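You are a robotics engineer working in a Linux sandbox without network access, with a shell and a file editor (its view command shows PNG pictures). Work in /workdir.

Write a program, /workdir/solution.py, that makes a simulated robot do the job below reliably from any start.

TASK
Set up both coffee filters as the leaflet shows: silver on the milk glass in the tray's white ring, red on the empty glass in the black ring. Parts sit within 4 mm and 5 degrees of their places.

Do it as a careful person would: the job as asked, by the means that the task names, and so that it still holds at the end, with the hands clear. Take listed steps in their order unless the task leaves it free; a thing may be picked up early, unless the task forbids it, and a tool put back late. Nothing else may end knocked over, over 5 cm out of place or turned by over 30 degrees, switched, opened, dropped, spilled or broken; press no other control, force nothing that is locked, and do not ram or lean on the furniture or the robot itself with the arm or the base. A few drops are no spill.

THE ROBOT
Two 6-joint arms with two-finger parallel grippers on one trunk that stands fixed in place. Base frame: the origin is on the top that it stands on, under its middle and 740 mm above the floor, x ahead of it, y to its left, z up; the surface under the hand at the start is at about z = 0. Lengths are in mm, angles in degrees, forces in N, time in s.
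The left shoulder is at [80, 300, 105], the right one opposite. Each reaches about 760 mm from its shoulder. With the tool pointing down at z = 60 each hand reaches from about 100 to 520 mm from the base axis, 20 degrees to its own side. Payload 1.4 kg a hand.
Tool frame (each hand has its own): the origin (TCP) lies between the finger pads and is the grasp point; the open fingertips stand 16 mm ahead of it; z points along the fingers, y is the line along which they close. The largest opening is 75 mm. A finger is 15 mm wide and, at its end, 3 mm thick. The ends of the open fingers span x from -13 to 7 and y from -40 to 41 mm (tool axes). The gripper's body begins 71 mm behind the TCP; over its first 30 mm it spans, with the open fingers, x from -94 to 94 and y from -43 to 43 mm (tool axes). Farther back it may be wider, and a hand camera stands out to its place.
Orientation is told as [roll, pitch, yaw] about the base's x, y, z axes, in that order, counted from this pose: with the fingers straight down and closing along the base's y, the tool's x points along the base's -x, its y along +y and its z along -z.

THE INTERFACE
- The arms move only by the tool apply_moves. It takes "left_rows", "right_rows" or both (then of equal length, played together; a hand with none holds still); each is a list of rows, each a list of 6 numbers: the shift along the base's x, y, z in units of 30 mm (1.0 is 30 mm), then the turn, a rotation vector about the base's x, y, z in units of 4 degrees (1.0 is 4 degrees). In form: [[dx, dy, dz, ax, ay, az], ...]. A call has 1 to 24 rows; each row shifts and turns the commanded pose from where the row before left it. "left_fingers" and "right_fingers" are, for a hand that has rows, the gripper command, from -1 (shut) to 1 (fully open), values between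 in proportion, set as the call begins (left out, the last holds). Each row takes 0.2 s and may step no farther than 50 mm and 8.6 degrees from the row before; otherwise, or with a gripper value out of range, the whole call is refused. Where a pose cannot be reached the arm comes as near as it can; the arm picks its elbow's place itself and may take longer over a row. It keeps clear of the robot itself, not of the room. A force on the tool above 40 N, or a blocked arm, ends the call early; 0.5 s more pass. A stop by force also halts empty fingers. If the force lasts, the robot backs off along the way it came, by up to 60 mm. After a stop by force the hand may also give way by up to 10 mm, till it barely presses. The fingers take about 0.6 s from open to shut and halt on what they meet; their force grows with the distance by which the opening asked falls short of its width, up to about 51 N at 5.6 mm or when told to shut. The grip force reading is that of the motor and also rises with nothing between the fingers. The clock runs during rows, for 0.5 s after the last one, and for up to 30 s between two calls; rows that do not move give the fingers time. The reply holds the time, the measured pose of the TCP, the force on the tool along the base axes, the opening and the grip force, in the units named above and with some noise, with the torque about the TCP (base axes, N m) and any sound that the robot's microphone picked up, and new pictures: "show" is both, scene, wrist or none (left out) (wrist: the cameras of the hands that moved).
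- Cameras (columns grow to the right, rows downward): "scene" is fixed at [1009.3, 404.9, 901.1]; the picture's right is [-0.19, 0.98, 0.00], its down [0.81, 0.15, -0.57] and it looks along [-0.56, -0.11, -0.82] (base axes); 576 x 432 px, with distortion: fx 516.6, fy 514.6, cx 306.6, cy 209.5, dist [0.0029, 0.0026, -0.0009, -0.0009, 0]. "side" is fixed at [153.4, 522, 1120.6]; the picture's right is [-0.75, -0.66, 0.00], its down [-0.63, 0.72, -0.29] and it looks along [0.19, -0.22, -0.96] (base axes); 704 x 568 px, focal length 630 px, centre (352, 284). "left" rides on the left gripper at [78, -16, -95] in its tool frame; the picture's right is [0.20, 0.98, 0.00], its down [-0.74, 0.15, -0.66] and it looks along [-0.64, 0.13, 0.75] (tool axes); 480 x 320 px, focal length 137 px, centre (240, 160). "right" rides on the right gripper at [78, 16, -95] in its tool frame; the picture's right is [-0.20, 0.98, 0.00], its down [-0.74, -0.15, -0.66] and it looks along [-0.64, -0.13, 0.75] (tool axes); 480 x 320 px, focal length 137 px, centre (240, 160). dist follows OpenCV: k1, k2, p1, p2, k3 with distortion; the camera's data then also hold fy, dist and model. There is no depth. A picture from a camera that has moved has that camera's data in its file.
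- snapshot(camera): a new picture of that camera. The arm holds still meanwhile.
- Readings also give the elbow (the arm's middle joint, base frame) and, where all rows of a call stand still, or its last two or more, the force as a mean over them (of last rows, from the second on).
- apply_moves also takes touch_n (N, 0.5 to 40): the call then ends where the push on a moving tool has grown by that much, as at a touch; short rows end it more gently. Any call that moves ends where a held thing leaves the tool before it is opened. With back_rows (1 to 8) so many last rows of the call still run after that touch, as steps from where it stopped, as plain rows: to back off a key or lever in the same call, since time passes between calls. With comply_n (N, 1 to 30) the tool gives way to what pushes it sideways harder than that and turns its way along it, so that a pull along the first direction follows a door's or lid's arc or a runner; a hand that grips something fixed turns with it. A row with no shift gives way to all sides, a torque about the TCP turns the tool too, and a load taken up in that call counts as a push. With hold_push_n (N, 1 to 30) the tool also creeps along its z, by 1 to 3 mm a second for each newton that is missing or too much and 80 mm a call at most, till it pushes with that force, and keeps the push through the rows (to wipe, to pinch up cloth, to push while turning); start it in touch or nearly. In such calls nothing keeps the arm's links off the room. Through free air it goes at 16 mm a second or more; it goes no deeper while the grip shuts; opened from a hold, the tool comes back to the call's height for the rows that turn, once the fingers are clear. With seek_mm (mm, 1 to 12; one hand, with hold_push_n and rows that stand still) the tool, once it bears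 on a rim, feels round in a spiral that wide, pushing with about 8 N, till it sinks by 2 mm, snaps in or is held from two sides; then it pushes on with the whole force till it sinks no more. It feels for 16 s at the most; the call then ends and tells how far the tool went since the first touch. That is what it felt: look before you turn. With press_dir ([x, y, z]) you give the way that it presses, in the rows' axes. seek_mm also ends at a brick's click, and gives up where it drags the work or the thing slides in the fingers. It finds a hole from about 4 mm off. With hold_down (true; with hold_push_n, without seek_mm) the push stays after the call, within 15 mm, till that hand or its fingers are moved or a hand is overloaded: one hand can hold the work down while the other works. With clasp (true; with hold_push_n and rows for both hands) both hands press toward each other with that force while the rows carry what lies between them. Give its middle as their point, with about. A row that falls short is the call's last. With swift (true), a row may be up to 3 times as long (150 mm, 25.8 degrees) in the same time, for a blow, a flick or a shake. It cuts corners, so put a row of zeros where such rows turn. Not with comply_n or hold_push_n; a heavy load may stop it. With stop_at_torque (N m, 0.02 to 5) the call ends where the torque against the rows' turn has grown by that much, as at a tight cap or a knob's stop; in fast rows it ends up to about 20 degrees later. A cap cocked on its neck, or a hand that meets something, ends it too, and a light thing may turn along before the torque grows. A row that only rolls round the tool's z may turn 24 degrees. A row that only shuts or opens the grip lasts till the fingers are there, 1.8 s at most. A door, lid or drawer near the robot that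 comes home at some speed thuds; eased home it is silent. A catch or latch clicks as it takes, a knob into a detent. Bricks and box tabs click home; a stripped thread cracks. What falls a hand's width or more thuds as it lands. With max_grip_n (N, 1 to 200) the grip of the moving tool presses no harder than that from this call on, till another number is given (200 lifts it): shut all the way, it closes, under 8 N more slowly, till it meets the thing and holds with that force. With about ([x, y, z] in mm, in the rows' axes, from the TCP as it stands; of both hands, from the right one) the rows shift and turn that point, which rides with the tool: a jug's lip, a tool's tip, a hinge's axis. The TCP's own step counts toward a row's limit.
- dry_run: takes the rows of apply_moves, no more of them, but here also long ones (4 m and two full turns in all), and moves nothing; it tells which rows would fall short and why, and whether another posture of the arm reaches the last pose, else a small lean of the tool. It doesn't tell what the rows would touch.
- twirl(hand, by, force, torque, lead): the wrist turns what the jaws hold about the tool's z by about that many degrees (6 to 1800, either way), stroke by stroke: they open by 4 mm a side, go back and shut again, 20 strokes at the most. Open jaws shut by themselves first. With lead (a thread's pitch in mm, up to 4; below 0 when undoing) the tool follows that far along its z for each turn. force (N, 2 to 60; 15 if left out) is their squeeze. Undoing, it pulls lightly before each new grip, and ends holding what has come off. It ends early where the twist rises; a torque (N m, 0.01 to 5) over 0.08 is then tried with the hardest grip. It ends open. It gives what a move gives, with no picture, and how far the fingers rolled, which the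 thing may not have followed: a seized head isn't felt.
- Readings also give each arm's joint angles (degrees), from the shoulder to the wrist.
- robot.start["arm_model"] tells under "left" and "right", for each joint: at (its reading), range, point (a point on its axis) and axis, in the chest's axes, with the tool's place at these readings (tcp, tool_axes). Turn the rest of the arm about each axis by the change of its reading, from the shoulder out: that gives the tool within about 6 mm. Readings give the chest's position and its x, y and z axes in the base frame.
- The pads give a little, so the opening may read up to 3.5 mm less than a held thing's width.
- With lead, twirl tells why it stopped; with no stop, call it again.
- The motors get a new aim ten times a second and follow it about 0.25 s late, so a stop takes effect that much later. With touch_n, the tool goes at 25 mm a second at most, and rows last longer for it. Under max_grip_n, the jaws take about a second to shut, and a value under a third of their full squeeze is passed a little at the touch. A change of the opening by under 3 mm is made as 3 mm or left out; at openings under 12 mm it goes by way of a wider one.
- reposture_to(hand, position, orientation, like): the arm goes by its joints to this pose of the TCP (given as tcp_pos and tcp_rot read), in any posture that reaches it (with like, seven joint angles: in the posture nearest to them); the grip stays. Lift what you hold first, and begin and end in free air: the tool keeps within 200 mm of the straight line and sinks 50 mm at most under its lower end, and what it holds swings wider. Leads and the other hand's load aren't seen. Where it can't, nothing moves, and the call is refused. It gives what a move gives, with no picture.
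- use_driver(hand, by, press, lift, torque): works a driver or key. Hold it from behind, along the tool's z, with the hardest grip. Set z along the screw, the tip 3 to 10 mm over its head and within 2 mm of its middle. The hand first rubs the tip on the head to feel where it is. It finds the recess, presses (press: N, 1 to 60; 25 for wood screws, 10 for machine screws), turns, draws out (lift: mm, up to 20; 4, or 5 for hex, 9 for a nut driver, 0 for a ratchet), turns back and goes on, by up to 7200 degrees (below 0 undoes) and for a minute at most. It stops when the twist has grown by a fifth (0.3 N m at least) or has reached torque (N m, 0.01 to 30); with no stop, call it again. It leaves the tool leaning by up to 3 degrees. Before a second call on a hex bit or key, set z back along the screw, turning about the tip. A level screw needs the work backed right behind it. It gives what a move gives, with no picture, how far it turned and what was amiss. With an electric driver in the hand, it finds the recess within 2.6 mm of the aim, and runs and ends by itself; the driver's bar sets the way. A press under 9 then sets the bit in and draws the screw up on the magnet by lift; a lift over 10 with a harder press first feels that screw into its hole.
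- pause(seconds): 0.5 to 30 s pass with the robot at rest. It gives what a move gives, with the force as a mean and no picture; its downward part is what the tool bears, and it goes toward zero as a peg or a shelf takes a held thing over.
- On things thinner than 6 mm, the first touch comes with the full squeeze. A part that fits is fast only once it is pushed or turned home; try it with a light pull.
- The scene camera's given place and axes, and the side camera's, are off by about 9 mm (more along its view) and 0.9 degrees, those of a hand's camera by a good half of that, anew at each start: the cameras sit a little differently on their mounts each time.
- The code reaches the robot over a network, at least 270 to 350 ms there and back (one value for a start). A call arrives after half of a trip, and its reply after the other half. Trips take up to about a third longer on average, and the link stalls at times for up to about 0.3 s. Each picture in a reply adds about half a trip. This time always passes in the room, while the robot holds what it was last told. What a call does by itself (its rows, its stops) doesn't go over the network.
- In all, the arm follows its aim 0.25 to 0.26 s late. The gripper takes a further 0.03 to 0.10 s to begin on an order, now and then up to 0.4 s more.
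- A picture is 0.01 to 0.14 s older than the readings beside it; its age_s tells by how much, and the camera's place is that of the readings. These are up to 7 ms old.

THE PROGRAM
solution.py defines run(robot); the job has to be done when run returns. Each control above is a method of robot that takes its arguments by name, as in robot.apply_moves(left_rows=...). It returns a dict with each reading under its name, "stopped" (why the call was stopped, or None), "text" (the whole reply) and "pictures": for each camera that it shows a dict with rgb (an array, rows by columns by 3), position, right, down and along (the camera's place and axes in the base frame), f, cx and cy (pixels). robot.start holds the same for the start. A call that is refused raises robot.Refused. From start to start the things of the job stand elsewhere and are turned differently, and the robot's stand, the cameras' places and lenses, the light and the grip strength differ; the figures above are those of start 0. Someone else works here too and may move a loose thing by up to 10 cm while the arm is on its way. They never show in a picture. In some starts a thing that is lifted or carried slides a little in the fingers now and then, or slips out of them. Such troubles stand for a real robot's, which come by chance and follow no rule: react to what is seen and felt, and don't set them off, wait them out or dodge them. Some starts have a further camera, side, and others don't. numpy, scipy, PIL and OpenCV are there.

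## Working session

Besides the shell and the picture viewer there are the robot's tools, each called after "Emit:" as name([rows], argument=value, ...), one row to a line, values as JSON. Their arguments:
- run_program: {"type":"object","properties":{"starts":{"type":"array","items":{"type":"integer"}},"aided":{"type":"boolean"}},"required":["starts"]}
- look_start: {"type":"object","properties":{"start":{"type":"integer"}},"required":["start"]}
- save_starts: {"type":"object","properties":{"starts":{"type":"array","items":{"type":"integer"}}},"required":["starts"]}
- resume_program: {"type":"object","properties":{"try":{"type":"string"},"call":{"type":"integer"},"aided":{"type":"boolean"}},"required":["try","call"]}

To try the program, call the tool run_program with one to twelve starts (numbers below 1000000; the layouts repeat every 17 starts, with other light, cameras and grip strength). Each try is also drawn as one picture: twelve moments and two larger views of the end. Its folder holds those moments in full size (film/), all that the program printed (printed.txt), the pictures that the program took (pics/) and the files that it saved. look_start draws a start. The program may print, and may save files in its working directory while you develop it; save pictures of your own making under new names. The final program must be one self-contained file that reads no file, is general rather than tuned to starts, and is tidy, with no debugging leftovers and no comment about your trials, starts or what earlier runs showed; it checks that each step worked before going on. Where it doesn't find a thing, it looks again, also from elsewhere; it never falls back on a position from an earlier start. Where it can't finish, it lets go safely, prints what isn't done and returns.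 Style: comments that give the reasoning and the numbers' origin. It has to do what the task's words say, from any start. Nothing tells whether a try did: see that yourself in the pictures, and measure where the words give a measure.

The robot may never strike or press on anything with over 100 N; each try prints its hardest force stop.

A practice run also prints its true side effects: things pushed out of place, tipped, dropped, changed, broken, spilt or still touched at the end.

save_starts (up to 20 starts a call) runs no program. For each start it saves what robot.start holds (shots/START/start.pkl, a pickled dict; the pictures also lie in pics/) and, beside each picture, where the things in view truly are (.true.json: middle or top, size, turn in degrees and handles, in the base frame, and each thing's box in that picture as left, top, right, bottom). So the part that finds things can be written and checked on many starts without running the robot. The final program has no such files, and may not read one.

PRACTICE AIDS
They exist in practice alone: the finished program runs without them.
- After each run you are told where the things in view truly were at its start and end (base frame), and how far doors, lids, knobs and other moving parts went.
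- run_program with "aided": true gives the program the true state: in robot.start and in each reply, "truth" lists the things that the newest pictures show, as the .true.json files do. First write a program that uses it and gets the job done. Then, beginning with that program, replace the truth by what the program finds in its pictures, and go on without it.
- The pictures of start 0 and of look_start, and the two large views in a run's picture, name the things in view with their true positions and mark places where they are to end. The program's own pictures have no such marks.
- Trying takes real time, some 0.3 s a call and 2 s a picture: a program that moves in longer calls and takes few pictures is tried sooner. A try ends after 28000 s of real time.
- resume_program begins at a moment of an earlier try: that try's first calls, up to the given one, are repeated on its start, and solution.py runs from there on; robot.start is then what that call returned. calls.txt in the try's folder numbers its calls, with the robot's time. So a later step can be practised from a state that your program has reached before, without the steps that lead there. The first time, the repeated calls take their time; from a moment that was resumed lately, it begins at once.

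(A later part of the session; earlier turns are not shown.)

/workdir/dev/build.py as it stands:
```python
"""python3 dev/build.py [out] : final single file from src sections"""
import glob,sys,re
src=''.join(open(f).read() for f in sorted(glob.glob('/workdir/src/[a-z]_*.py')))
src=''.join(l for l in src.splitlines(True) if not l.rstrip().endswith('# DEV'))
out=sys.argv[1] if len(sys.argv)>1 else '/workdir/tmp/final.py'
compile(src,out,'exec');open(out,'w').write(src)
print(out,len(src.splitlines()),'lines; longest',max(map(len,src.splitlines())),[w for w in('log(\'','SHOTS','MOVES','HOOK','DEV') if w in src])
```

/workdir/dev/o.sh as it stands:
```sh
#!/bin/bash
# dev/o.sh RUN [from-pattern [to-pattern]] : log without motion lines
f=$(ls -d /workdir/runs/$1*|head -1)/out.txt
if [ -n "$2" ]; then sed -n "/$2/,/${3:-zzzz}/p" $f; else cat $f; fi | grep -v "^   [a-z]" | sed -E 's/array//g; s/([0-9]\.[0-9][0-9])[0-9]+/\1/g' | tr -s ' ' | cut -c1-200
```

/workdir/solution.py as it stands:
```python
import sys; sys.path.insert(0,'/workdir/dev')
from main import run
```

```bash
cd /workdir; sed -n 1,250p src/g_job.py
```

```text
# ---------------------------------------------------------------------------------------
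# The job.
# ---------------------------------------------------------------------------------------
# Poses to look from: tilt, distance from the foot, height, outward azimuth, swing of the hand.
# The first ones are tucked in and turned inward, since the wall may be close by on the outside.
TUCKED_VIEWS = [(0, 190, 150, -20, 0), (0, 215, 150, -25, 50), (0, 215, 150, -45, -50), (0, 205, 150, -72, 0),
                (25, 235, 230, -70, 0), (25, 235, 230, -25, 0)]
WIDE_VIEWS = [(25, 290, 232, -55, 12), (30, 480, 200, -40, 0), (30, 480, 200, -10, 0), (30, 480, 200, 15, 0),
              (30, 480, 200, 42, 0), (25, 290, 232, 26, 12), (25, 290, 232, -6, -12), (0, 205, 150, 10, 0),
              (0, 230, 150, 35, -50), (0, 205, 150, 70, 0), (25, 290, 232, 58, 0)]


def view_pose(arm, tilt, radius, height, azimuth, swing):
    position = foot(arm.side) + turn(2, arm.side * azimuth) @ [radius, 0, height]
    return inverse(arm.side, position, attitude(arm.side * (azimuth + swing), tilt))


def upright(arm):
    """The tool's axes, turned just enough to stand what it holds upright."""
    axes = arm.tool(arm.q)[1]
    return Rotation.align_vectors([UP], [axes @ arm.held.axis])[0].as_matrix() @ axes


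class Job:
    def __init__(self, robot):
        self.hands, self.room = Hands(robot), Room()
        self.arms, self.marks, self.planner = self.hands.arms, self.room.marks, Planner(self.hands.arms, self.room)
        self.chance = np.random.default_rng(0)
        self.retired = []            # marks of places that things have left; they still calibrate
        self.views, self.attempt, self.unfound = [], None, set()

    # ----- getting about -----

    def clear_way(self, arm):
        for other in self.arms:
            if other is not arm and np.abs(other.q - self.room.parking[other]).max() > 3:
                self.park(other)

    def travel(self, arm, goal, look=False):
        self.clear_way(arm)
        route = self.room.route(arm, goal, self.chance)
        if route is None:
            raise Setback('no clear way')
        log('   route', arm.name, len(route))  # DEV
        for q in route[:-1]:
            self.hands.glide(arm, q)
        return self.hands.glide(arm, goal, look)

    def park(self, arm):
        self.hands.play(arm, [arm.aim], SHUT)
        self.travel(arm, self.room.parking[arm])

    # ----- looking -----

    def set_mark(self, name, mark):
        if name in self.marks:
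            self.retired.append(self.marks.pop(name))
        if mark:
            self.marks[name] = mark

    def renew(self, mark):
        """Sets earlier sightings aside, for a thing that may have been nudged."""
        self.set_mark(mark.name, Mark(mark.name, mark.place, mark.level, mark.seat, mark.sunk))

    def hidden(self, mark):
        """Whether a thing is too far under or inside another one to be measured."""
        return any(mark.name == (other.name if other.name.endswith('tamper') else other.seat)
                   for other in self.marks.values() if other.seat)

    def observe(self, *views):
        """Measures every thing that shows, and refits the map and the arms' errors."""
        for view in views:
            view.place(view.arm.held).develop(view.arm.table)
            for name, mark in list(self.marks.items()):
                fit = None if self.hidden(mark) else measure(view, mark)
                if fit:
                    mark.add(fit)
                elif not mark.seat and name in PARTS and norm(mark.place - view.eye) < 380:
                    self.follow(view, mark)
        adjust(self.arms, [*self.marks.values(), *self.retired], (5, 2.5))
        for view in views:
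            view.place(view.arm.held)
        return views[0]

    def follow(self, view, mark):
        """A part that does not show at its mark may have been moved and show plainly nearby."""
        others = [other for other in self.marks.values() if other is not mark]
        for place, score, share in view.guesses(mark.name, 1):
            if score > 0.68 and share > 0.75 and 8 < norm(place - mark.place) < 140 and has_room(mark.name, place, others):
                log('MOVED', mark.name, mark.place, place, score, share)  # DEV
                self.set_mark(mark.name, Mark(mark.name, place, 0))
                self.marks[mark.name].add(view.fit(mark.name, place))

    def look_from(self, arm, poses):
        """Views from those of the poses that are safe to go to."""
        views = []
        for q in poses:
            if in_range(q) and self.room.clearance(arm, q, arm.width)[0] > 20:
                try:
                    views.append(self.travel(arm, q, True).develop(arm.table))
                except Setback as setback:
                    log('look_from', setback)  # DEV
                    continue
        return views

    def survey(self):
        """Finds the leaflet and the wall from tucked poses, then everything else."""
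        for arm in self.arms:
            self.hands.play(arm, [arm.aim], SHUT)
            self.hands.glide(arm, view_pose(arm, 0, 190, 150, -arm.q[0], 0))
            self.hands.glide(arm, view_pose(arm, *TUCKED_VIEWS[0]))
        for arm in self.arms:
            views = [self.hands.glide(arm, view_pose(arm, *pose), True) for pose in TUCKED_VIEWS]
            arm.table = np.median([view.table_tint() for view in views], axis=0)
            self.views += [view.develop(arm.table) for view in views]
            self.room.parking[arm] = arm.q
        self.find_room()
        for arm in self.arms:
            # An idle arm waits above the height of a finished filter, as far out as the wall allows.
            for azimuth in range(-15, 61, 5):
                q = view_pose(arm, 40, 250, 290, azimuth, 0)
                if self.room.clearance(arm, q, SHUT)[0] < 30:
                    break
                self.room.parking[arm] = q
            self.hands.glide(arm, self.room.parking[arm])
        for arm in self.arms:
            self.views += self.look_from(arm, [view_pose(arm, *pose) for pose in WIDE_VIEWS])
        self.find_room()
        found = self.take_stock(self.views, list(SHAPES))
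        log('survey', len(self.views), self.room.leaflet, self.room.wall, {n: round(m.score, 2) for n, m in self.marks.items()})  # DEV
        for name in found.keys() & RINGS.keys():     # their four edges blur together from afar
            self.renew(found[name])

    def find_room(self):
        first_calibration(self.arms, self.views)
        self.room.leaflet = find_leaflet([view.place() for view in self.views])[0]
        sheet = leaflet_points((-215, 215), (0, 300)) @ turn(2, self.room.leaflet[2]).T + self.room.leaflet * [1, 1, 0]
        for view in self.views:
            view.cover(sheet)
        self.room.wall = find_wall(self.views, self.room.leaflet)
        for view in self.views:
            view.place()

    def take_stock(self, views, names):
        """Gives new marks to those of the named things that the views show."""
        found = identify(views, names, [mark for name, mark in self.marks.items() if name not in names])
        for name, mark in found.items():
            self.set_mark(name, mark)
        for tolerances in ((5, 2.5, 2.5), (2.5, 2.5)):
            for mark in found.values():
                mark.sightings = []
                for fit in filter(None, (measure(view, mark) for view in views)):
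                    mark.add(fit)
            adjust(self.arms, [*self.marks.values(), *self.retired], tolerances)
            for view in views:
                view.place()
        return found

    def look_at(self, arm, points):
        """Views of these points from where the arm is and from three more sides."""
        self.clear_way(arm)
        view = self.hands.rest(arm, look=True).develop(arm.table)
        return [view] + self.look_from(arm, self.planner.vantages(arm, points, 3, view, self.chance))

    def look_round(self, arm, mark):
        return self.look_at(arm, mark.middle + circle(mark.shape.radius + 8, 0, np.arange(0, 360, 45)))

    def nearest_arm(self, place):
        return min(self.arms, key=lambda arm: norm(place - foot(arm.side)))

    def search(self, name):
        """Looks for a thing that has no mark: round its last place first, then all over the table."""
        names = list(RINGS) if name in RINGS else [name]
        last = [mark.place * [1, 1, 0] for mark in self.retired if mark.name == name][-1:]
        for centre in last + list(self.chance.permutation(box_corners((200, 500), (-550, -200, 200, 550), [0]))):
            arm = self.nearest_arm(centre)
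            self.hands.rest(arm, SHUT)
            views = self.look_at(arm, centre + box_corners(*[np.arange(-100, 101, 50)] * 2, [20]))
            self.observe(*views)
            found = self.take_stock(views, names)
            log('SEARCH', name, centre, len(views), {n: (m.place, m.score) for n, m in found.items()})  # DEV
            if name in found:
                return
        self.unfound.add(name)
        raise Setback(f'the {name} does not show anywhere')

    def lose(self, mark):
        """A thing on the table is then searched for; one in a seat is looked at again."""
        if mark.seat:
            self.renew(mark)
        else:
            self.set_mark(mark.name, None)
        raise Setback(f'the {mark.name} is not where it was')

    def make_sure(self, mark):
        """Measures a thing afresh from several sides."""
        self.observe(*self.look_round(self.nearest_arm(mark.place), mark))
        log('SURE', mark.name, mark.place, len(mark.sightings))  # DEV
        if not mark.sightings and self.marks[mark.name] is mark:
            self.lose(mark)

    def locate(self, view, mark, reach=3.0):
        """Where a thing lies by this close view, in which the arm's errors cancel; None if not there."""
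        fit = measure(view, mark, 0 if mark.seat else reach, 0.35)
        SHOTS.append(('locate', view, mark.name, fit.place if fit else mark.place, fit.axis if fit else UP, view.open.copy()))  # DEV
        if not fit:
            log('  locate', mark.name, mark.place, None)  # DEV
            return None
        # A thing on the table may have been nudged, which shows plainly across the line of sight.
        # One in a seat is well known, and a fit far from its mark has caught the edges of the seat.
        off, sight = fit.middle - mark.middle, unit(mark.middle - view.eye)
        spread = 0.6 if mark.seat else 0.7 + norm(np.cross(off, sight)) / 2
        spreads = np.array([spread, spread, 0.4 + spread * (abs(sight[2]) < 0.3)])
        place = fused([] if mark.seat and norm(off) > 3 else [fit], mark.middle, spreads) - mark.shape.middle * UP
        log('  locate', mark.name, mark.place, fit.middle - mark.middle, fit.quality, fit.share, '->', place - mark.place)  # DEV
        return place

    def track(self, view):
        """Follows the held part, which may slide down or swivel between the pads.  Returns by how
        many mm it has changed its pose."""
        arm, held = view.arm, view.arm.held
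        part, height = kind_of(held.name), SHAPES[held.name].middle
        if arm.width < 3:
            raise Setback(f'the {held.name} has slipped out')
        if held.askew or not view.develop(arm.table).moved_since(held.view, held):
            return 0
        axis, bias, pads = view.axes @ held.axis, view.axes @ held.bias, view.tcp + view.axes @ held.pads
        middle, closing = view.tcp + view.axes @ held.place + height * axis, view.axes[:, 1]
        shifts = box_corners((-3, 0, 3), (-1, 0, 1), np.arange(-18, 9)) @ np.array([np.cross(closing, UP), closing, UP])
        fit = view.place().best_pose(held.name, middle + bias, axis, 0, shifts, np.outer(np.arange(-9, 10, 3), closing), pads)
        SHOTS.append(('track', view, held.name, fit.place, fit.axis, view.open.copy()))  # DEV
        swivel, before = Rotation.align_vectors([fit.axis], [axis])[0], middle
        if fit.quality > 0.4 and swivel.magnitude() > np.radians(1.5 if part.width > 20 else 4):
            axis, middle = fit.axis, pads + swivel.apply(middle - pads)
        slide = norm(np.cross(fit.middle - bias - middle, unit(middle - view.eye)))
        if fit.quality > 0.4 and slide > 0.4:
            middle = fused([fit], middle + bias, np.array([0.25, 0.25, 2]) * slide) - bias
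        change = norm(middle - before) + 25 * norm(axis - view.axes @ held.axis)
        log('  track', held.name, 'w', arm.width, (fit.middle - bias - before) @ view.lens.T, 'lean', swivel.as_rotvec(degrees=True) @ view.axes, fit.quality, fit.share, '->', middle - before if change > 0.01 else 0)  # DEV
        held.place, held.axis = (middle - height * axis - view.tcp) @ view.axes, axis @ view.axes
        held.view = view.place(held)
        return change

    # ----- taking and setting down -----

    def lower(self, arm, point, target, within):
        """The last few millimetres, by the shoulder alone: its error is only in height.  Returns
        how far above the target the point has stayed."""
```

```bash
cd /workdir; sed -n 251,500p src/g_job.py
```

```text
        short = 0
        for _ in range(2):
            urge = 0.15 * np.sign(short) * np.eye(6)[1]      # the shoulder does not stir for very small steps
            self.hands.glide(arm, self.hands.line_up(arm, point, target, within) + urge, free=False)
            short = (arm.point(arm.q, point) - target)[2]
            if -3.5 < short < 1.5:
                break
        log('  lowered', arm.point(arm.q, point) - target)  # DEV
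        return short

    def rise(self, arm, height):
        self.hands.glide(arm, arm.raised(arm.q, np.zeros(3), height), free=False)

    def take(self, pick):
        arm, mark, pads = pick.arm, pick.mark, pick.held.pads
        name, part = mark.name, kind_of(mark.name)
        self.travel(arm, pick.hover)
        known = dict(self.marks)
        view = self.observe(self.hands.rest(arm, part.opening, True))
        if self.marks != known:
            return                                   # something has been moved: plan anew
        place = self.locate(view, mark, 8)
        if place is None:
            self.lose(mark)
        self.attempt = arm, pick.at
        q = arm.joints_for(place - pick.axes @ pick.held.place, pick.axes)
        self.hands.glide(arm, arm.raised(q if in_range(q) else pick.at, pads, 7))
        place = self.locate(self.observe(self.hands.rest(arm, look=True)), mark)
        if place is None or self.marks.get(name) is not mark:
            raise Setback(f'the {name} does not show between the fingers')
        self.lower(arm, pads, place + part.height * UP, 1.0)
        self.hands.line_up(arm, pads, place + part.height * UP, 1.0, shoulder=False)
        log('  trimmed', arm.point(arm.q, pads) - place - part.height * UP)  # DEV
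        view = self.hands.rest(arm, 0, True).develop(arm.table)
        log('  shut', arm.width)  # DEV
        if not part.width - 5 < arm.width < part.width + 4 + pick.roll / 5:
            self.hands.rest(arm, min(part.opening, arm.width + 24))
            self.renew(mark)
            raise Setback(f'the fingers missed the {name}')
        # The part has not been lifted yet, so its height is known: that tells how it lies in the hand.
        fit = view.fit(name, view.best_near(name, place, 4, 0)[0], sunk=0)
        middle = fused([fit] * bool(fit.quality > 0.45), place + mark.shape.middle * UP, (1.0, 1.0, 0.3))
        SHOTS.append(('shut', view, name, fit.place, fit.axis, view.open.copy()))  # DEV
        arm.held = SimpleNamespace(name=name, place=(middle - mark.shape.middle * UP - view.tcp) @ view.axes,
                                   axis=UP @ view.axes, bias=(fit.middle - middle) @ view.axes, view=view,
                                   pads=pads, askew=pick.roll > 0, sure=pick.roll == 0)
        log('  held', arm.held.place - pick.held.place, 'bias', arm.held.bias, fit.quality, fit.share)  # DEV
        self.set_mark(name, None)
        self.rise(arm, 12 + (mark.sunk or 0))
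        self.track(self.hands.glide(arm, pick.hover, True))

    def let_go(self, arm, hover):
        """Opens just enough, and rises straight out from round the part."""
        part = kind_of(arm.held.name)
        arm.held = None
        self.hands.rest(arm, min(part.opening, part.width + 12))
        self.rise(arm, 15)
        self.hands.glide(arm, hover)

    def set_on_table(self, arm, server):
        held = arm.held
        put, spot = self.planner.stage(arm, upright(arm), server, self.views)
        log('STAGE', held.name, spot, put.gap, put.at)  # DEV
        view, known = self.travel(arm, put.hover, True), dict(self.marks)
        if self.track(view) > 5 or self.observe(view) and self.marks != known:
            return                                   # something has changed: plan anew
        q = arm.joints_for(spot - put.axes @ held.place, put.axes)
        self.track(self.hands.glide(arm, arm.raised(q if in_range(q) else put.at, held.place, 12), True))
        lowest = min(skin(held), key=lambda point: arm.point(arm.q, point)[2])
        self.lower(arm, lowest, arm.point(arm.q, lowest) * [1, 1, 0] - 0.5 * UP, 5)
        view = self.hands.rest(arm, look=True)  # DEV
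        SHOTS.append(('table', view, held.name, arm.point(arm.q, held.place), view.axes @ held.axis, view.open.copy()))  # DEV
        self.set_mark(held.name, Mark(held.name, arm.point(arm.q, held.place) * [1, 1, 0], 0))
        self.let_go(arm, put.hover)
        self.observe(*self.look_round(arm, self.marks[held.name]))

    def seated(self, name, base):
        """The mark of a part that is thought to sit in its seat."""
        part = kind_of(name)
        level = base.level + part.level
        return Mark(name, base.place * [1, 1, 0] + level * UP, level, base.name, min(part.depth, 20))

    def set_in_seat(self, arm, put, base, ring):
        held, part = arm.held, kind_of(arm.held.name)
        view = self.travel(arm, put.hover, True)
        if self.track(view) > 2:
            return                                   # it lies differently in the hand now: plan anew
        place = self.locate(self.observe(view), base, 8)
        if place is None:
            held.sure = False
            self.lose(base)
        # Aim a little toward the ring's axis, so that the errors do not add up along the stack.
        inward = (ring.place - base.place) * [1, 1, 0]
        seat = place + (part.level + part.short) * UP + unit(inward) * min(norm(inward), part.play)
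        self.attempt, entry = (arm, put.at), seat + part.depth * UP
        q = arm.joints_for(seat - put.axes @ held.place, put.axes)
        q = arm.steered(q if in_range(q) else put.at, held.place, entry)
        self.hands.glide(arm, arm.raised(q, held.place, 11))
        self.hands.line_up(arm, held.place, entry, 0.5)
        view = self.hands.rest(arm, look=True)
        SHOTS.append(('entry', view, base.name, place, UP, view.open.copy()))  # DEV
        if self.track(view) > 6:
            raise Setback(f'the {held.name} has shifted in the hand')
        for height in np.linspace(-0.5, part.depth - 4, int(part.depth / 7.5) + 1)[::-1]:
            short = self.lower(arm, held.place, seat + height * UP, 0.5)
            if short > 3.5 or arm.width < 3:
                held.sure = False
                self.renew(base)
                view = self.hands.rest(arm, look=True)  # DEV
                SHOTS.append(('blocked', view, base.name, place, UP, view.open.copy()))  # DEV
                raise Setback(f'the {held.name} has not gone into the {base.name}')
        view = self.hands.rest(arm, look=True)  # DEV
        SHOTS.append(('down', view, base.name, place, UP, view.open.copy()))  # DEV
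        self.set_mark(held.name, self.seated(held.name, base))
        self.let_go(arm, put.hover)

    def inspect(self, mark, base, ring, leeway):
        """Whether a part sits in its seat, within the leeway of the ring's axis, by views from
        several sides.  A part that rests on a rim leans by 7 degrees or more."""
        views = self.look_round(self.nearest_arm(mark.place), mark)
        leans, fits = box_corners(*[np.arange(-12, 13, 4)] * 2, [0]), []
        for view in views:
            across = unit(np.cross(mark.middle - view.eye, UP))
            shifts = box_corners(np.arange(-8, 9), [0], np.arange(-8, 14)) @ np.array([across, across, UP])
            fit = view.best_pose(mark.name, mark.middle, UP, mark.sunk, shifts, leans, mark.middle)
            SHOTS.append(('inspect', view, mark.name, fit.place, fit.axis, view.open.copy()))  # DEV
            log('  inspect', fit.middle - mark.middle, np.degrees(fit.axis[:2]), fit.quality, fit.share, norm(fit.middle - view.eye))  # DEV
            if fit.quality > 0.45 and fit.share > 0.5 and norm(fit.middle - view.eye) < 260:
                fits.append(fit)
        if not fits:
            self.set_mark(mark.name, None)
            raise Setback(f'the {mark.name} does not show in the {base.name}')
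        place = fused(fits, mark.middle, (5, 5, 3)) - mark.shape.middle * UP
        lean = np.degrees(norm(np.median([fit.axis[:2] for fit in fits], axis=0)))
        tamper = mark.name.endswith('tamper')        # only its knob shows, which tells no lean
        sits = place[2] - mark.level < 4 and (tamper or lean < 4.5)
        log('PLACED', mark.name, 'base', (place - base.place)[:2], 'high', place[2] - mark.level, 'lean', lean, len(fits), sits)  # DEV
        if sits:
            mark.place = fused(fits, mark.middle, (5, 5, 0.5)) - mark.shape.middle * UP
            self.renew(base if tamper else mark)
            self.observe(*views)
            mark = self.marks[mark.name]
        else:
            mark.place, mark.level, mark.sightings = place, place[2], []
        # The tamper and the lid are centred by the chamber, so they cannot be set any better.
        mark.amiss = not sits or kind_of(mark.name).width > 20 and norm((mark.place - ring.place)[:2]) > leeway
        log('RING', (mark.place - ring.place)[:2], 'AMISS' if mark.amiss else '')  # DEV
        return not mark.amiss

    def mount(self, parts, step):
        """Brings one part into its seat.  Each pass does the one thing that the state calls for."""
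        name, part, leeway = parts[step], KINDS[step], 2.5
        for _ in range(30):
            self.attempt = None
            holder = next((arm for arm in self.arms if arm.held), None)
            mark, base, ring = (self.marks.get(key) for key in (name, parts[part.seat], parts['ring']))
            stack = ['tray'] + [other.name for other in map(self.marks.get, parts.values()) if other and other.seat]
            # Things whose place is not known might be in the way, so each gets one search at once.
            missing = [key for key in SHAPES if key not in self.marks
                       and (key in (name, parts[part.seat], parts['ring']) or key not in self.unfound)]
            try:
                if holder:
                    put = base and holder.held.name == name and holder.held.sure and self.planner.seat(holder, upright(holder), holder.held, base.place + part.level * UP, stack)
                    if put:
                        self.set_in_seat(holder, put, base, ring)
                    else:
                        self.set_on_table(holder, self.nearest_arm(base.place) if base else holder)
                elif missing:
                    self.search(missing[0])
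                elif mark.seat and not mark.amiss:
                    if self.inspect(mark, base, ring, leeway):
                        return True
                    leeway += 0.5
                elif not base.sightings and not mark.seat:
                    self.make_sure(base)
                else:
                    pick = self.planner.pick(mark, base.place + part.level * UP, stack)
                    log('MOUNT', pick.mark.name, self.hands.time, pick.arm.name, 'tilt', pick.tilt, pick.roll, 'gap', pick.gap, pick.cost, pick.at)  # DEV
                    if pick.mark.sightings or pick.mark.seat:
                        self.take(pick)
                    else:
                        self.make_sure(pick.mark)
            except Setback as setback:
                print(f'{name}: {setback}')
                log('SETBACK', name, self.hands.time, setback)  # DEV
                self.recover(base)
        return False

    def recover(self, base=None):
        """Notes where a part has slipped out, and draws the hand back out of what it was doing."""
        for arm in self.arms:
            if arm.held and arm.width < 3:
                name, place, arm.held = arm.held.name, arm.point(arm.q, arm.held.place), None
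                log('SLIPPED', name, place)  # DEV
                self.retired.append(Mark(name, place, 0))
                if base and base.name.endswith(kind_of(name).seat) and norm((place - base.place)[:2]) < 12:
                    self.set_mark(name, self.seated(name, base))
        if self.attempt:
            self.planner.failures.append(self.attempt)
            with suppress(Setback):
                self.rise(self.attempt[0], 40)

    def stand_down(self):
        """Puts down whatever is still in a hand, and parks both arms."""
        self.attempt = None
        for arm in sorted(self.arms, key=lambda arm: not arm.held):
            for _ in range(5):
                try:
                    if arm.held:
                        self.set_on_table(arm, arm)
                    elif arm in self.room.parking:
                        self.park(arm)
                        break
                except Setback as setback:
                    print(f'{arm.name} arm: {setback}')
                    self.recover()


def run(robot):
    job = Job(robot)
    job = HOOK(job, 'start')  # DEV
    # The first lid is looked at once more at the end: if it is in place, so is all that bears it.
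    todo = [(parts, step) for step in KINDS for parts in FILTERS] + [(FILTERS[0], 'lid')]
    if job.views: job.survey = lambda: None  # DEV
    try:
        job.survey()
        while HOOK(job, todo[0][0][todo[0][1]]) is None: todo.pop(0)  # DEV
        while todo and job.mount(*todo[0]):
            todo.pop(0)
            HOOK(job, todo[0][0][todo[0][1]] if len(todo) > 1 else 'end')  # DEV
    except Setback as setback:
        print(f'The table could not be surveyed: {setback}')
    job.stand_down()
    print('Not in place: ' + ', '.join(dict.fromkeys(parts[step] for parts, step in todo)) if todo else 'Both filters are set up.')
```

```bash
cd /workdir; python3 dev/build.py /workdir/solution.py; df -h /workdir | tail -1; du -sh runs tmp; for s in 0 2 3 5; do echo == $s; dev/o.sh 016_start$s | grep -E "^(SETBACK|STOP|MOVED|SEARCH|SLIPPED|STAGE|SURE|look_from|RING|cpu|MOUNT)" | cut -c1-150; done
```

```text
/workdir/solution.py 1600 lines; longest 177 []
/dev/vda        252G  3.9G   78G   5% /
2.5G	runs
20M	tmp
== 0
SURE white ring [401.71 434.14 9.15] 3
MOUNT silver lid 225.2 left tilt 45 0 gap 52.17 5.18 [-16.95 54.2 55.47 29.48 97.44 10.24]
STAGE silver lid [300. 600. 0.] 51.69 [-55.93 3.33 132.04 6.06 71.9 -16.69]
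MOUNT red tamper 292.6 left tilt 67.5 40 gap 8.57 22.85 [-17.62 65.73 49.43 5.63 54.98 25.25]
STAGE red tamper [ 200. -150. 0.] 23.98 [ 56.65 24.6 126.19 -29.46 48.11 22.67]
MOVED red tamper [ 203.18 -155.81 0. ] [ 194.12 -163.19 0. ] 0.85 1.0
MOVED red tamper [ 194.12 -163.19 0. ] [ 195.09 -152.98 -0. ] 0.94 1.0
MOUNT milk glass 393.2 left tilt 10 0 gap 45.23 1.36 [26.02 24.39 87.05 62.29 87.97 1.52]
RING [-0.44 0.22] 
MOUNT empty glass 486.9 left tilt 40 0 gap 44.56 5.89 [-6.41 51.22 50.31 42.45 81.44 -6.97]
RING [-0.46 -0.33] 
MOUNT silver saucer 600.3 left tilt 25 0 gap 27.6 4.65 [ 6.08 56.27 44.86 57.73 92.92 11.48]
RING [-0.2 0.41] 
MOUNT red saucer 676.2 left tilt 10 0 gap 40.78 2.58 [ 60.83 -6.01 132. 47.41 87.32 0.36]
RING [-0.88 -0.57] 
MOUNT silver chamber 741.3 left tilt 15 0 gap 62.47 1.83 [ 4.43 27.43 88.55 52.63 88.39 1.8 ]
RING [ 0.35 -0.76] 
MOUNT red chamber 820.2 left tilt 10 0 gap 36.36 2.09 [ 41.53 15.91 104.13 53.45 87.65 1.06]
RING [ 0.76 -0.62] 
MOUNT silver tamper 900.4 left tilt 10 0 gap 86.65 1.33 [58. 22.32 94.97 55.95 87.4 0.86]
RING [-3.7 -1.35] 
MOUNT red tamper 1002.4 left tilt 15 0 gap 40.26 2.36 [72.75 43.25 61.72 62.89 87.23 1. ]
RING [ 1.35 -0.76] 
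MOUNT silver lid 1110.7 left tilt 20 0 gap 60.07 2.49 [-50.64 17.91 104.34 41.29 85.92 -7.45]
RING [-0.36 -1.49] 
MOUNT red lid 1183.3 left tilt 15 0 gap 34.57 2.77 [36.68 36.64 76.02 55.75 87.7 1.33]
RING [ 0.82 -1.47] 
RING [ 0.08 -1.92] 
cpu 83.27
== 2
SURE white ring [ 298.45 -117.82 8.99] 3
MOUNT silver tamper 250.6 right tilt 72.5 44 gap 10.46 25.11 [ 2.43 71.22 44.35 -9.06 99.05 44.89]
STAGE silver tamper [ 400. -625. 0.] 21.39 [-57.7 22.68 134.5 -46.59 58.18 28.86]
MOVED silver tamper [ 404.05 -628.61 0. ] [ 415.67 -619.67 0. ] 0.91 1.0
MOUNT milk glass 340.4 right tilt 20 0 gap 80.04 2.24 [ 1.76 42.72 58.04 58.19 90.17 -2.08]
RING [-0.18 0.72] 
MOUNT empty glass 421.7 right tilt 15 0 gap 13.44 4.35 [89.58 19.29 91.99 51.73 89.16 -2.65]
RING [0.55 0.52] 
MOUNT silver saucer 512.2 right tilt 15 0 gap 35.24 2.54 [57.59 53.09 47.39 62.92 89.35 -2.34]
RING [0.14 0.92] 
MOUNT red saucer 584.0 right tilt 10 0 gap 40.88 1.8 [-19.09 22.39 98.75 47.98 90.55 -2.04]
RING [0.9 0.88] 
MOUNT silver chamber 656.0 right tilt 15 0 gap 52.17 2.2 [43.8 49.05 51.42 63.32 92.06 7.3 ]
RING [-0.63 -0.49] 
MOUNT red chamber 731.4 right tilt 35 0 gap 82.18 4.77 [-11.41 55.13 45.81 42.79 90.44 -2.15]
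RING [-1.1 -0.06] 
MOUNT silver tamper 814.8 right tilt 10 0 gap 74.68 1.09 [-41.75 49.82 50.18 68.83 90.96 -1.91]
RING [-1.91 -0.57] 
MOUNT red tamper 919.8 right tilt 10 0 gap 76.91 1.16 [65.99 26.24 88.36 53.78 89.3 -2.6 ]
RING [-1.62 1.3 ] 
MOUNT silver lid 1008.8 right tilt 15 0 gap 41.07 3.32 [ 64.71 -25.96 143.5 49.39 98.84 36.11]
RING [-2.14 0.3 ] 
MOUNT red lid 1075.6 right tilt 20 0 gap 59.84 2.51 [-25.87 41.61 67.81 49.49 90.76 -2.05]
RING [-1.71 0.75] 
RING [-2.29 0.03] 
cpu 76.66
== 3
SURE white ring [ 370.05 -304.56 9.44] 3
MOUNT milk glass 274.4 right tilt 10 0 gap 58.79 1.32 [-71.39 -12.49 127.3 57.56 92.4 18.45]
SETBACK milk glass 286.0 the milk glass is not where it was
SEARCH milk glass [ 121.1 -498.94 0. ] 4 {'milk glass': (([ 153.59, -425.8 , 0.22]), 0.65)}
MOUNT milk glass 311.3 right tilt 10 0 gap 43.65 2.04 [-53.14 -23.81 134.4 63.68 95.25 37.04]
RING [0.17 1.38] 
MOUNT empty glass 394.2 right tilt 10 0 gap 45.95 2.13 [75.17 18.3 94.34 59.39 90.58 14.02]
RING [-0.28 0.43] 
MOUNT silver saucer 485.3 left tilt 25 0 gap 39.85 103.24 [ 17.38 49.59 56.11 50.21 77.31 -27.14]
STAGE silver saucer [ 375. -125. 0.] 26.54 [55. 46.44 61.18 45.62 98.26 22.79]
MOUNT silver saucer 576.0 right tilt 10 0 gap 36.39 1.87 [27.3 24.88 95.38 52.21 91.14 15.2 ]
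RING [0.25 1.32] 
MOUNT red saucer 675.1 right tilt 10 0 gap 39.73 2.28 [-46.04 10.09 114.95 46.96 90.71 8.01]
RING [-0.47 -0.06] 
MOUNT silver chamber 756.4 right tilt 10 0 gap 71.75 1.16 [45.61 24.23 92.49 55.1 87.59 -4.31]
RING [1.45 1.44] 
MOUNT red chamber 831.6 right tilt 10 0 gap 41.21 2.03 [-28.16 22.51 94.87 55.09 92.07 16.89]
RING [1.19 1.3 ] 
MOUNT silver tamper 935.4 right tilt 30 0 gap 81.99 102.99 [-30.92 47.65 58.03 45.98 89.02 -2.55]
STAGE silver tamper [325. -25. 0.] 52.94 [ 42.99 11.52 113.66 27.01 81.62 -13.97]
MOUNT silver tamper 1019.6 right tilt 10 0 gap 84.07 1.17 [44.1 27.01 88.42 56.38 87.6 -4.24]
RING [1.73 2.88] 
MOUNT red tamper 1130.2 right tilt 10 0 gap 84.2 1.23 [ 60.88 5.44 116.51 49.78 87.31 -5.12]
RING [ 1.49 -0.14] 
MOUNT silver lid 1233.5 right tilt 20 0 gap 60.11 2.42 [58.19 46.78 58.83 55.96 87.29 -4.09]
RING [0.75 2.8 ] 
MOUNT red lid 1312.6 right tilt 15 0 gap 60.65 2.05 [-66.32 35.36 77.34 53.78 89.29 -1.74]
SETBACK red lid 1340.5 no clear way
RING [1.44 1.2 ] 
RING [0.71 2.81] 
cpu 87.93
== 5
SURE white ring [ 329.29 -162.48 9.04] 3
MOUNT red chamber 236.3 right tilt 60.0 0 gap 43.19 8.22 [-1.93 59.33 50.07 8.42 98.45 10.71]
STAGE red chamber [ 525. -475. 0.] 40.36 [-28. 19.24 117.34 -14.98 65.48 -10.59]
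MOUNT milk glass 311.6 right tilt 10 0 gap 70.89 1.05 [ 6.98 43.7 55.07 68.74 87.72 3.92]
RING [0.49 0.12] 
MOUNT empty glass 396.7 right tilt 10 0 gap 51.58 1.86 [ 67.41 -12.6 126.37 53.5 88.68 12.85]
RING [ 0.28 -0.26] 
MOUNT silver saucer 480.3 right tilt 10 0 gap 35.14 2.1 [ 58.49 16.09 106.15 45.99 91.92 32.38]
RING [-0.59 0.19] 
MOUNT red saucer 550.8 right tilt 10 0 gap 41.53 2.16 [-36.47 37.86 74.38 55.27 88.6 4.13]
RING [-0.41 -0.06] 
MOUNT silver chamber 625.3 right tilt 10 0 gap 28.19 2.18 [ 76.88 14.35 104.1 48.81 90.37 22.94]
RING [ 0.94 -0.02] 
MOUNT red chamber 708.8 right tilt 20 0 gap 56.28 2.76 [-21.11 45.43 58.76 53.26 88.28 4.09]
RING [-0.33 -0.34] 
MOUNT silver tamper 786.8 right tilt 10 0 gap 66.0 1.42 [-11.16 26.45 88.77 53.05 84.82 -15.05]
RING [ 0.08 -0.38] 
MOUNT red tamper 877.3 left tilt 10 0 gap 63.62 100.67 [ 30.48 -5.6 127.47 46.71 88.17 7.42]
STAGE red tamper [225. 0. 0.] 64.54 [ 59.8 17.24 101.48 49.52 86.51 -1.71]
MOUNT red tamper 966.1 right tilt 10 0 gap 79.76 1.28 [ 60.63 16.83 101.32 48.87 87.1 4. ]
RING [-1.42 -0.24] 
MOUNT silver lid 1079.6 right tilt 20 0 gap 25.04 3.69 [ 87.64 22.78 95.01 41.34 76.81 -25.36]
RING [0.15 0.76] 
MOUNT red lid 1165.9 right tilt 30 0 gap 58.26 3.9 [-9.37 52.02 51.75 43.6 88. 4.1 ]
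RING [ 0.08 -0.29] 
RING [0.03 0.12] 
cpu 76.86
```

Emit:
run_program(starts=[23])

```text
start 23: the program ran to its end; ended at 1430 s after 495 calls; force stops 0; side effects: none; picture: runs/017_start23/film.png
truly, at the start (base frame, mm): coffee tray middle [256.0, -10.0, 10.0], turned -94.0 degrees; milk glass middle [509.0, -235.0, 41.0], turned -12.0 degrees; silver filter saucer middle [108.0, 94.0, 9.0], turned -14.0 degrees; silver filter chamber middle [226.0, 392.0, 26.0], turned -111.0 degrees; silver filter tamper middle [165.0, -189.0, 19.0], turned -88.0 degrees; silver filter lid middle [398.0, 145.0, 16.0], turned -116.0 degrees; empty glass middle [269.0, 232.0, 41.0], turned 74.0 degrees; red filter saucer middle [231.0, -376.0, 9.0], turned 93.0 degrees; red filter chamber middle [401.0, -160.0, 26.0], turned 116.0 degrees; red filter tamper middle [319.0, 361.0, 19.0], turned 150.0 degrees; red filter lid middle [478.0, -499.0, 16.0], turned -132.0 degrees; leaflet middle [610.0, 101.0, 133.0], turned -94.0 degrees
truly, at the end (base frame, mm): coffee tray middle [256.0, -10.0, 10.0], turned -94.0 degrees; milk glass middle [261.0, 52.0, 50.0], turned 50.0 degrees; silver filter saucer middle [262.0, 52.0, 93.0], turned 3.0 degrees; silver filter chamber middle [261.0, 52.0, 119.0], turned 171.0 degrees; silver filter tamper middle [260.0, 52.0, 128.0], turned -90.0 degrees; silver filter lid middle [260.0, 52.0, 154.0], turned -142.0 degrees; empty glass middle [252.0, -73.0, 50.0], turned 19.0 degrees; red filter saucer middle [251.0, -73.0, 93.0], turned 177.0 degrees; red filter chamber middle [250.0, -73.0, 119.0], turned 146.0 degrees; red filter tamper middle [249.0, -73.0, 128.0], turned 73.0 degrees; red filter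 lid middle [249.0, -74.0, 154.0], turned -66.0 degrees
silver tamper: the silver tamper does not show between the fingers
silver tamper: the silver tamper is not where it was
Both filters are set up.
```

View /workdir/runs/017_start23/film.png

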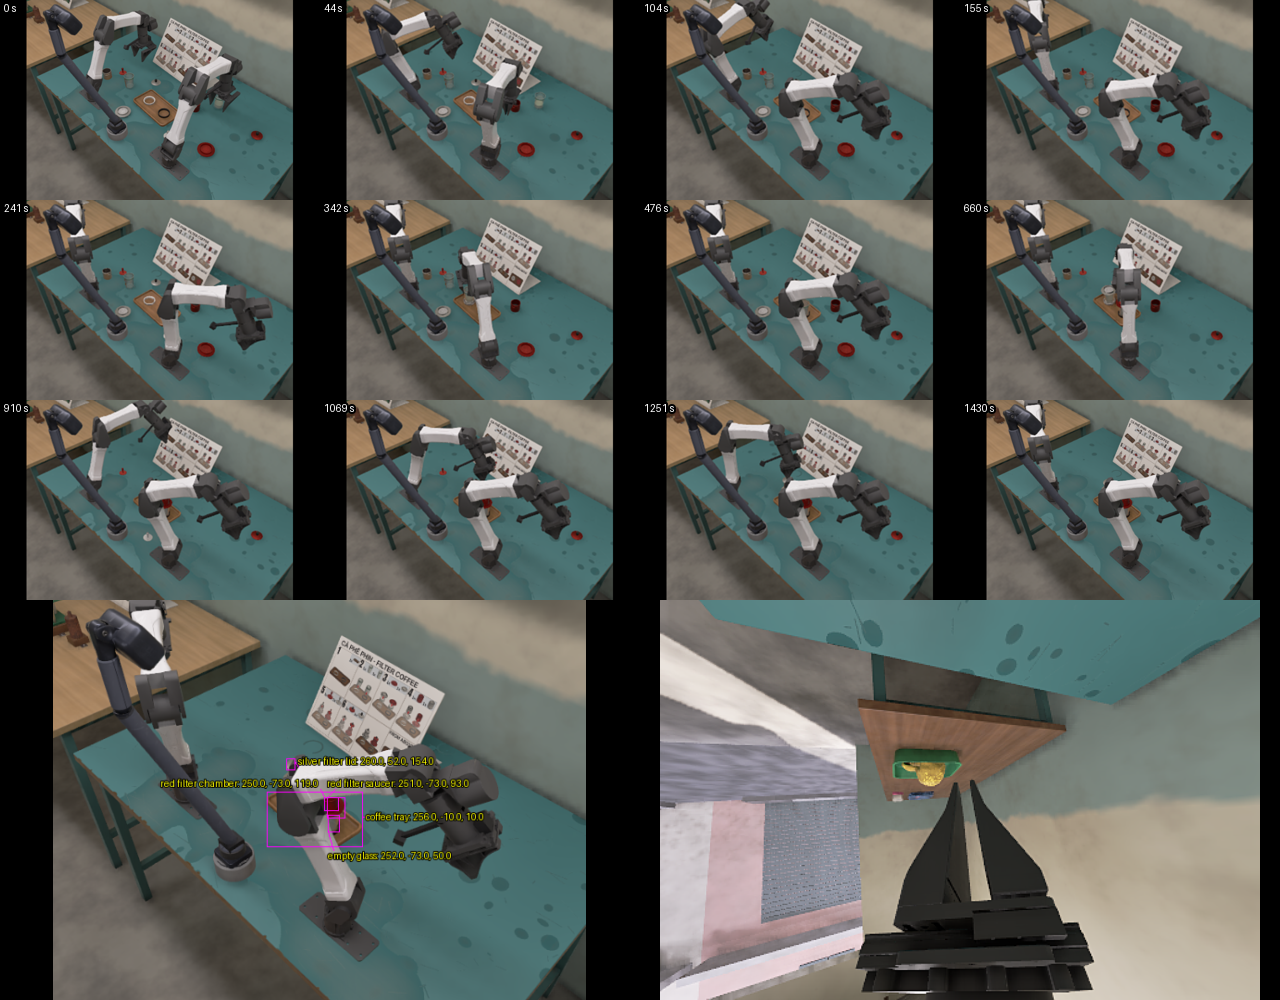

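```bash
cd /workdir; cp solution.py tmp/safe_017.py; ls runs/017_start23 | head; ls runs/017_start23/pics | wc -l; head -c 600 runs/017_start23/calls.txt; du -sh runs/017_start23
```

```text
calls.txt
film
film.png
pics
printed.txt
solution.py
306
1 1.3 s apply_moves
2 4.7 s apply_moves
3 7.5 s apply_moves
4 8.9 s apply_moves
5 12.3 s apply_moves
6 15.1 s apply_moves
7 17.1 s apply_moves
8 21.3 s apply_moves
9 26.2 s apply_moves
10 31.0 s apply_moves
11 34.2 s apply_moves
12 37.5 s apply_moves
13 41.7 s apply_moves
14 44.0 s apply_moves
15 48.1 s apply_moves
16 53.0 s apply_moves
17 57.9 s apply_moves
18 61.0 s apply_moves
19 64.4 s apply_moves
20 68.5 s apply_moves
21 86.9 s apply_moves
22 91.0 s apply_moves
23 95.0 s apply_moves
24 99.0 s apply_moves
25 103.6 s apply_moves
26 108.4 s apply_moves
27 112.8 s apply_moves
28 117.4 s apply37M	runs/017_start23
```

```bash
cd /workdir; sed -n '/MOUNT red lid/,$p' runs/016_start3/out.txt | cut -c1-170 | head -60; ls runs/016_start3
```

```text
MOUNT red lid 1312.6 right tilt 15 0 gap 60.65 2.05 [-66.32  35.36  77.34  53.78  89.29  -1.74]
   route right 2
   glide right 14 miss [ 0.12  0.27 -0.37 -0.08  0.22  0.05] mm [ 1.67 -0.73  0.49]
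   glide right 15 miss [-0.   -0.05 -0.21 -0.07  0.2   0.11] mm [ 0.   -1.31  1.38]
  locate red lid [ 228.62 -706.94   -0.12] [-0.21 -0.53 -1.01] 0.96 1.0 -> [-0.32  0.14 -0.07]
   glide right 5 miss [-0.16  0.32 -0.48  0.34 -0.13 -0.29] mm [-0.77 -0.94 -0.17]
  locate red lid [ 228.47 -706.97   -0.12] [-0.51  0.92  0.93] 0.96 0.85 -> [-0.33  0.01  0.07]
   glide right 3 miss [ 0.   -0.29  0.02  0.06  0.06 -0.  ] mm [-0.18 -0.06  1.95]
   glide right 3 miss [-0.03  0.31  0.02 -0.02 -0.08 -0.02] mm [-0.2   0.35 -2.33]
  lowered [-0.89  0.18 -3.48]
   pulse [-0.18 -0.25] did [ 0.07  0.01 -0.06 -0.16 -0.22  0.04]
  trimmed [ 0.56 -0.27 -3.24]
  shut 13.4
  held [-0.06 -0.3  -3.2 ] bias [ 0.07  0.01 -0.05] 0.98 0.65
   glide right 3 miss [ 0.04  0.37 -0.01 -0.03  0.01 -0.02] mm [ 0.16  0.29 -2.63]
   glide right 5 miss [-0.   -0.24  0.48 -0.44 -0.1   0.11] mm [ 0.3   0.2  -0.43]
   match [0 0] 1.0 0.91
SETBACK red lid 1340.5 no clear way
   route right 2
   glide right 15 miss [-0.06 -0.15  0.2  -0.   -0.09  0.12] mm [-0.63  0.51 -0.11]
   glide right 12 miss [-0.04  0.13 -0.08  0.33  0.07 -0.08] mm [-1.04 -0.19 -0.11]
   glide right 17 miss [-0.1   0.32 -0.22 -0.09 -0.15 -0.26] mm [ 1.59  0.29 -0.32]
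   match [1 0] 1.03 0.5
  locate red chamber [ 268.5  -232.61   92.79] [ 0.43  0.39 -0.36] 0.73 0.86 -> [0.2  0.32 0.04]
   glide right 4 miss [ 0.07 -0.24  0.2   0.   -0.08 -0.01] mm [-1.05  0.21 -0.13]
   pulse [-0.2   0.23] did [ 0.21 -0.   -0.02 -0.03  0.29  0.01]
   pulse [-0.15  0.14] did [-0.07  0.02  0.05 -0.2   0.16  0.01]
   match [0 0] 1.0 0.48
   pulse [ 0.25 -0.08] did [ 0.16  0.01 -0.02  0.08  0.03 -0.02]
   pulse [0.19 0.  ] did [-0.01  0.01 -0.02  0.24 -0.01 -0.02]
   glide right 4 miss [-0.01  0.07 -0.21  0.18  0.08  0.03] mm [ 0.08 -0.23  0.66]
  lowered [-0.1  -0.2   0.73]
   glide right 4 miss [-0.04  0.23  0.08 -0.05 -0.12  0.01] mm [ 0.22  0.26 -1.15]
   glide right 4 miss [ 0.23 -0.38  0.25 -0.17  0.16  0.11] mm [-0.81  0.39  0.47]
   route right 2
   glide right 6 miss [-0.16  0.15 -0.42  0.07 -0.26 -0.13] mm [1.04 0.24 1.24]
   glide right 11 miss [-0.12 -0.24  0.29 -0.07 -0.04 -0.03] mm [-0.64 -0.79 -0.23]
   route right 2
   glide right 10 miss [ 0.09  0.06  0.11 -0.33  0.21  0.1 ] mm [ 1.1   0.53 -0.52]
   glide right 13 miss [ 0.03  0.05 -0.16  0.2   0.01 -0.12] mm [-0.36 -0.09  0.38]
   route right 1
   glide right 12 miss [-0.02  0.09 -0.2   0.12  0.01 -0.07] mm [ 0.25 -0.11  0.51]
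   glide right 13 miss [ 0.05 -0.02  0.16 -0.33  0.08  0.16] mm [ 0.73  0.05 -0.53]
  inspect [ 0.29  0.48 -0.4 ] [-0.13  0.25] 0.9 1.0 148.46
  inspect [ 0.34  0.3  -0.48] [-0.19  0.1 ] 0.9 1.0 131.9
  inspect [ 0.19  0.06 -0.14] [ 0.04 -0.09] 0.9 1.0 150.04
  inspect [ 0.5   0.77 -0.85] [-0.15  0.07] 0.91 1.0 153.17
PLACED red lid base [0.27 0.21] high -0.29 lean 0.16 4 True
RING [1.44 1.2 ] 
CK end call 483
   route right 2
   glide right 18 miss [ 0.02 -0.12  0.19 -0.2   0.09 -0.07] mm [ 0.15 -0.18 -0.1 ]
   glide right 5 miss [ 0.06  0.28 -0.54  0.18  0.06  0.16] mm [1.22 0.28 0.83]
   route right 1
   glide right 16 miss [ 0.03 -0.08  0.28 -0.08 -0.05 -0.1 ] mm [-0.65  0.27 -0.8 ]
   route right 2
   glide right 13 miss [ 0.11 -0.16 -0.15 -0.24  0.14  0.16] mm [1.07 0.25 2.16]
   glide right 15 miss [0.07 0.19 0.04 0.28 0.07 0.08] mm [-1.01  0.46 -1.38]
  inspect [ 0.72 -0.18 -0.48] [0.5  0.36] 0.8 1.0 163.97
  inspect [-0.62  0.37  0.43] [0.09 0.28] 0.95 1.0 131.19
all.py
calls.pkl
calls.txt
ck_empty_glass.pkl
ck_end.pkl
ck_milk_glass.pkl
ck_red_chamber.pkl
ck_red_lid.pkl
ck_red_saucer.pkl
ck_red_tamper.pkl
ck_silver_chamber.pkl
ck_silver_lid.pkl
ck_silver_saucer.pkl
ck_silver_tamper.pkl
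film
film.png
moves.pkl
out.txt
pics
printed.txt
shots.pkl
solution.py
views.pkl
```

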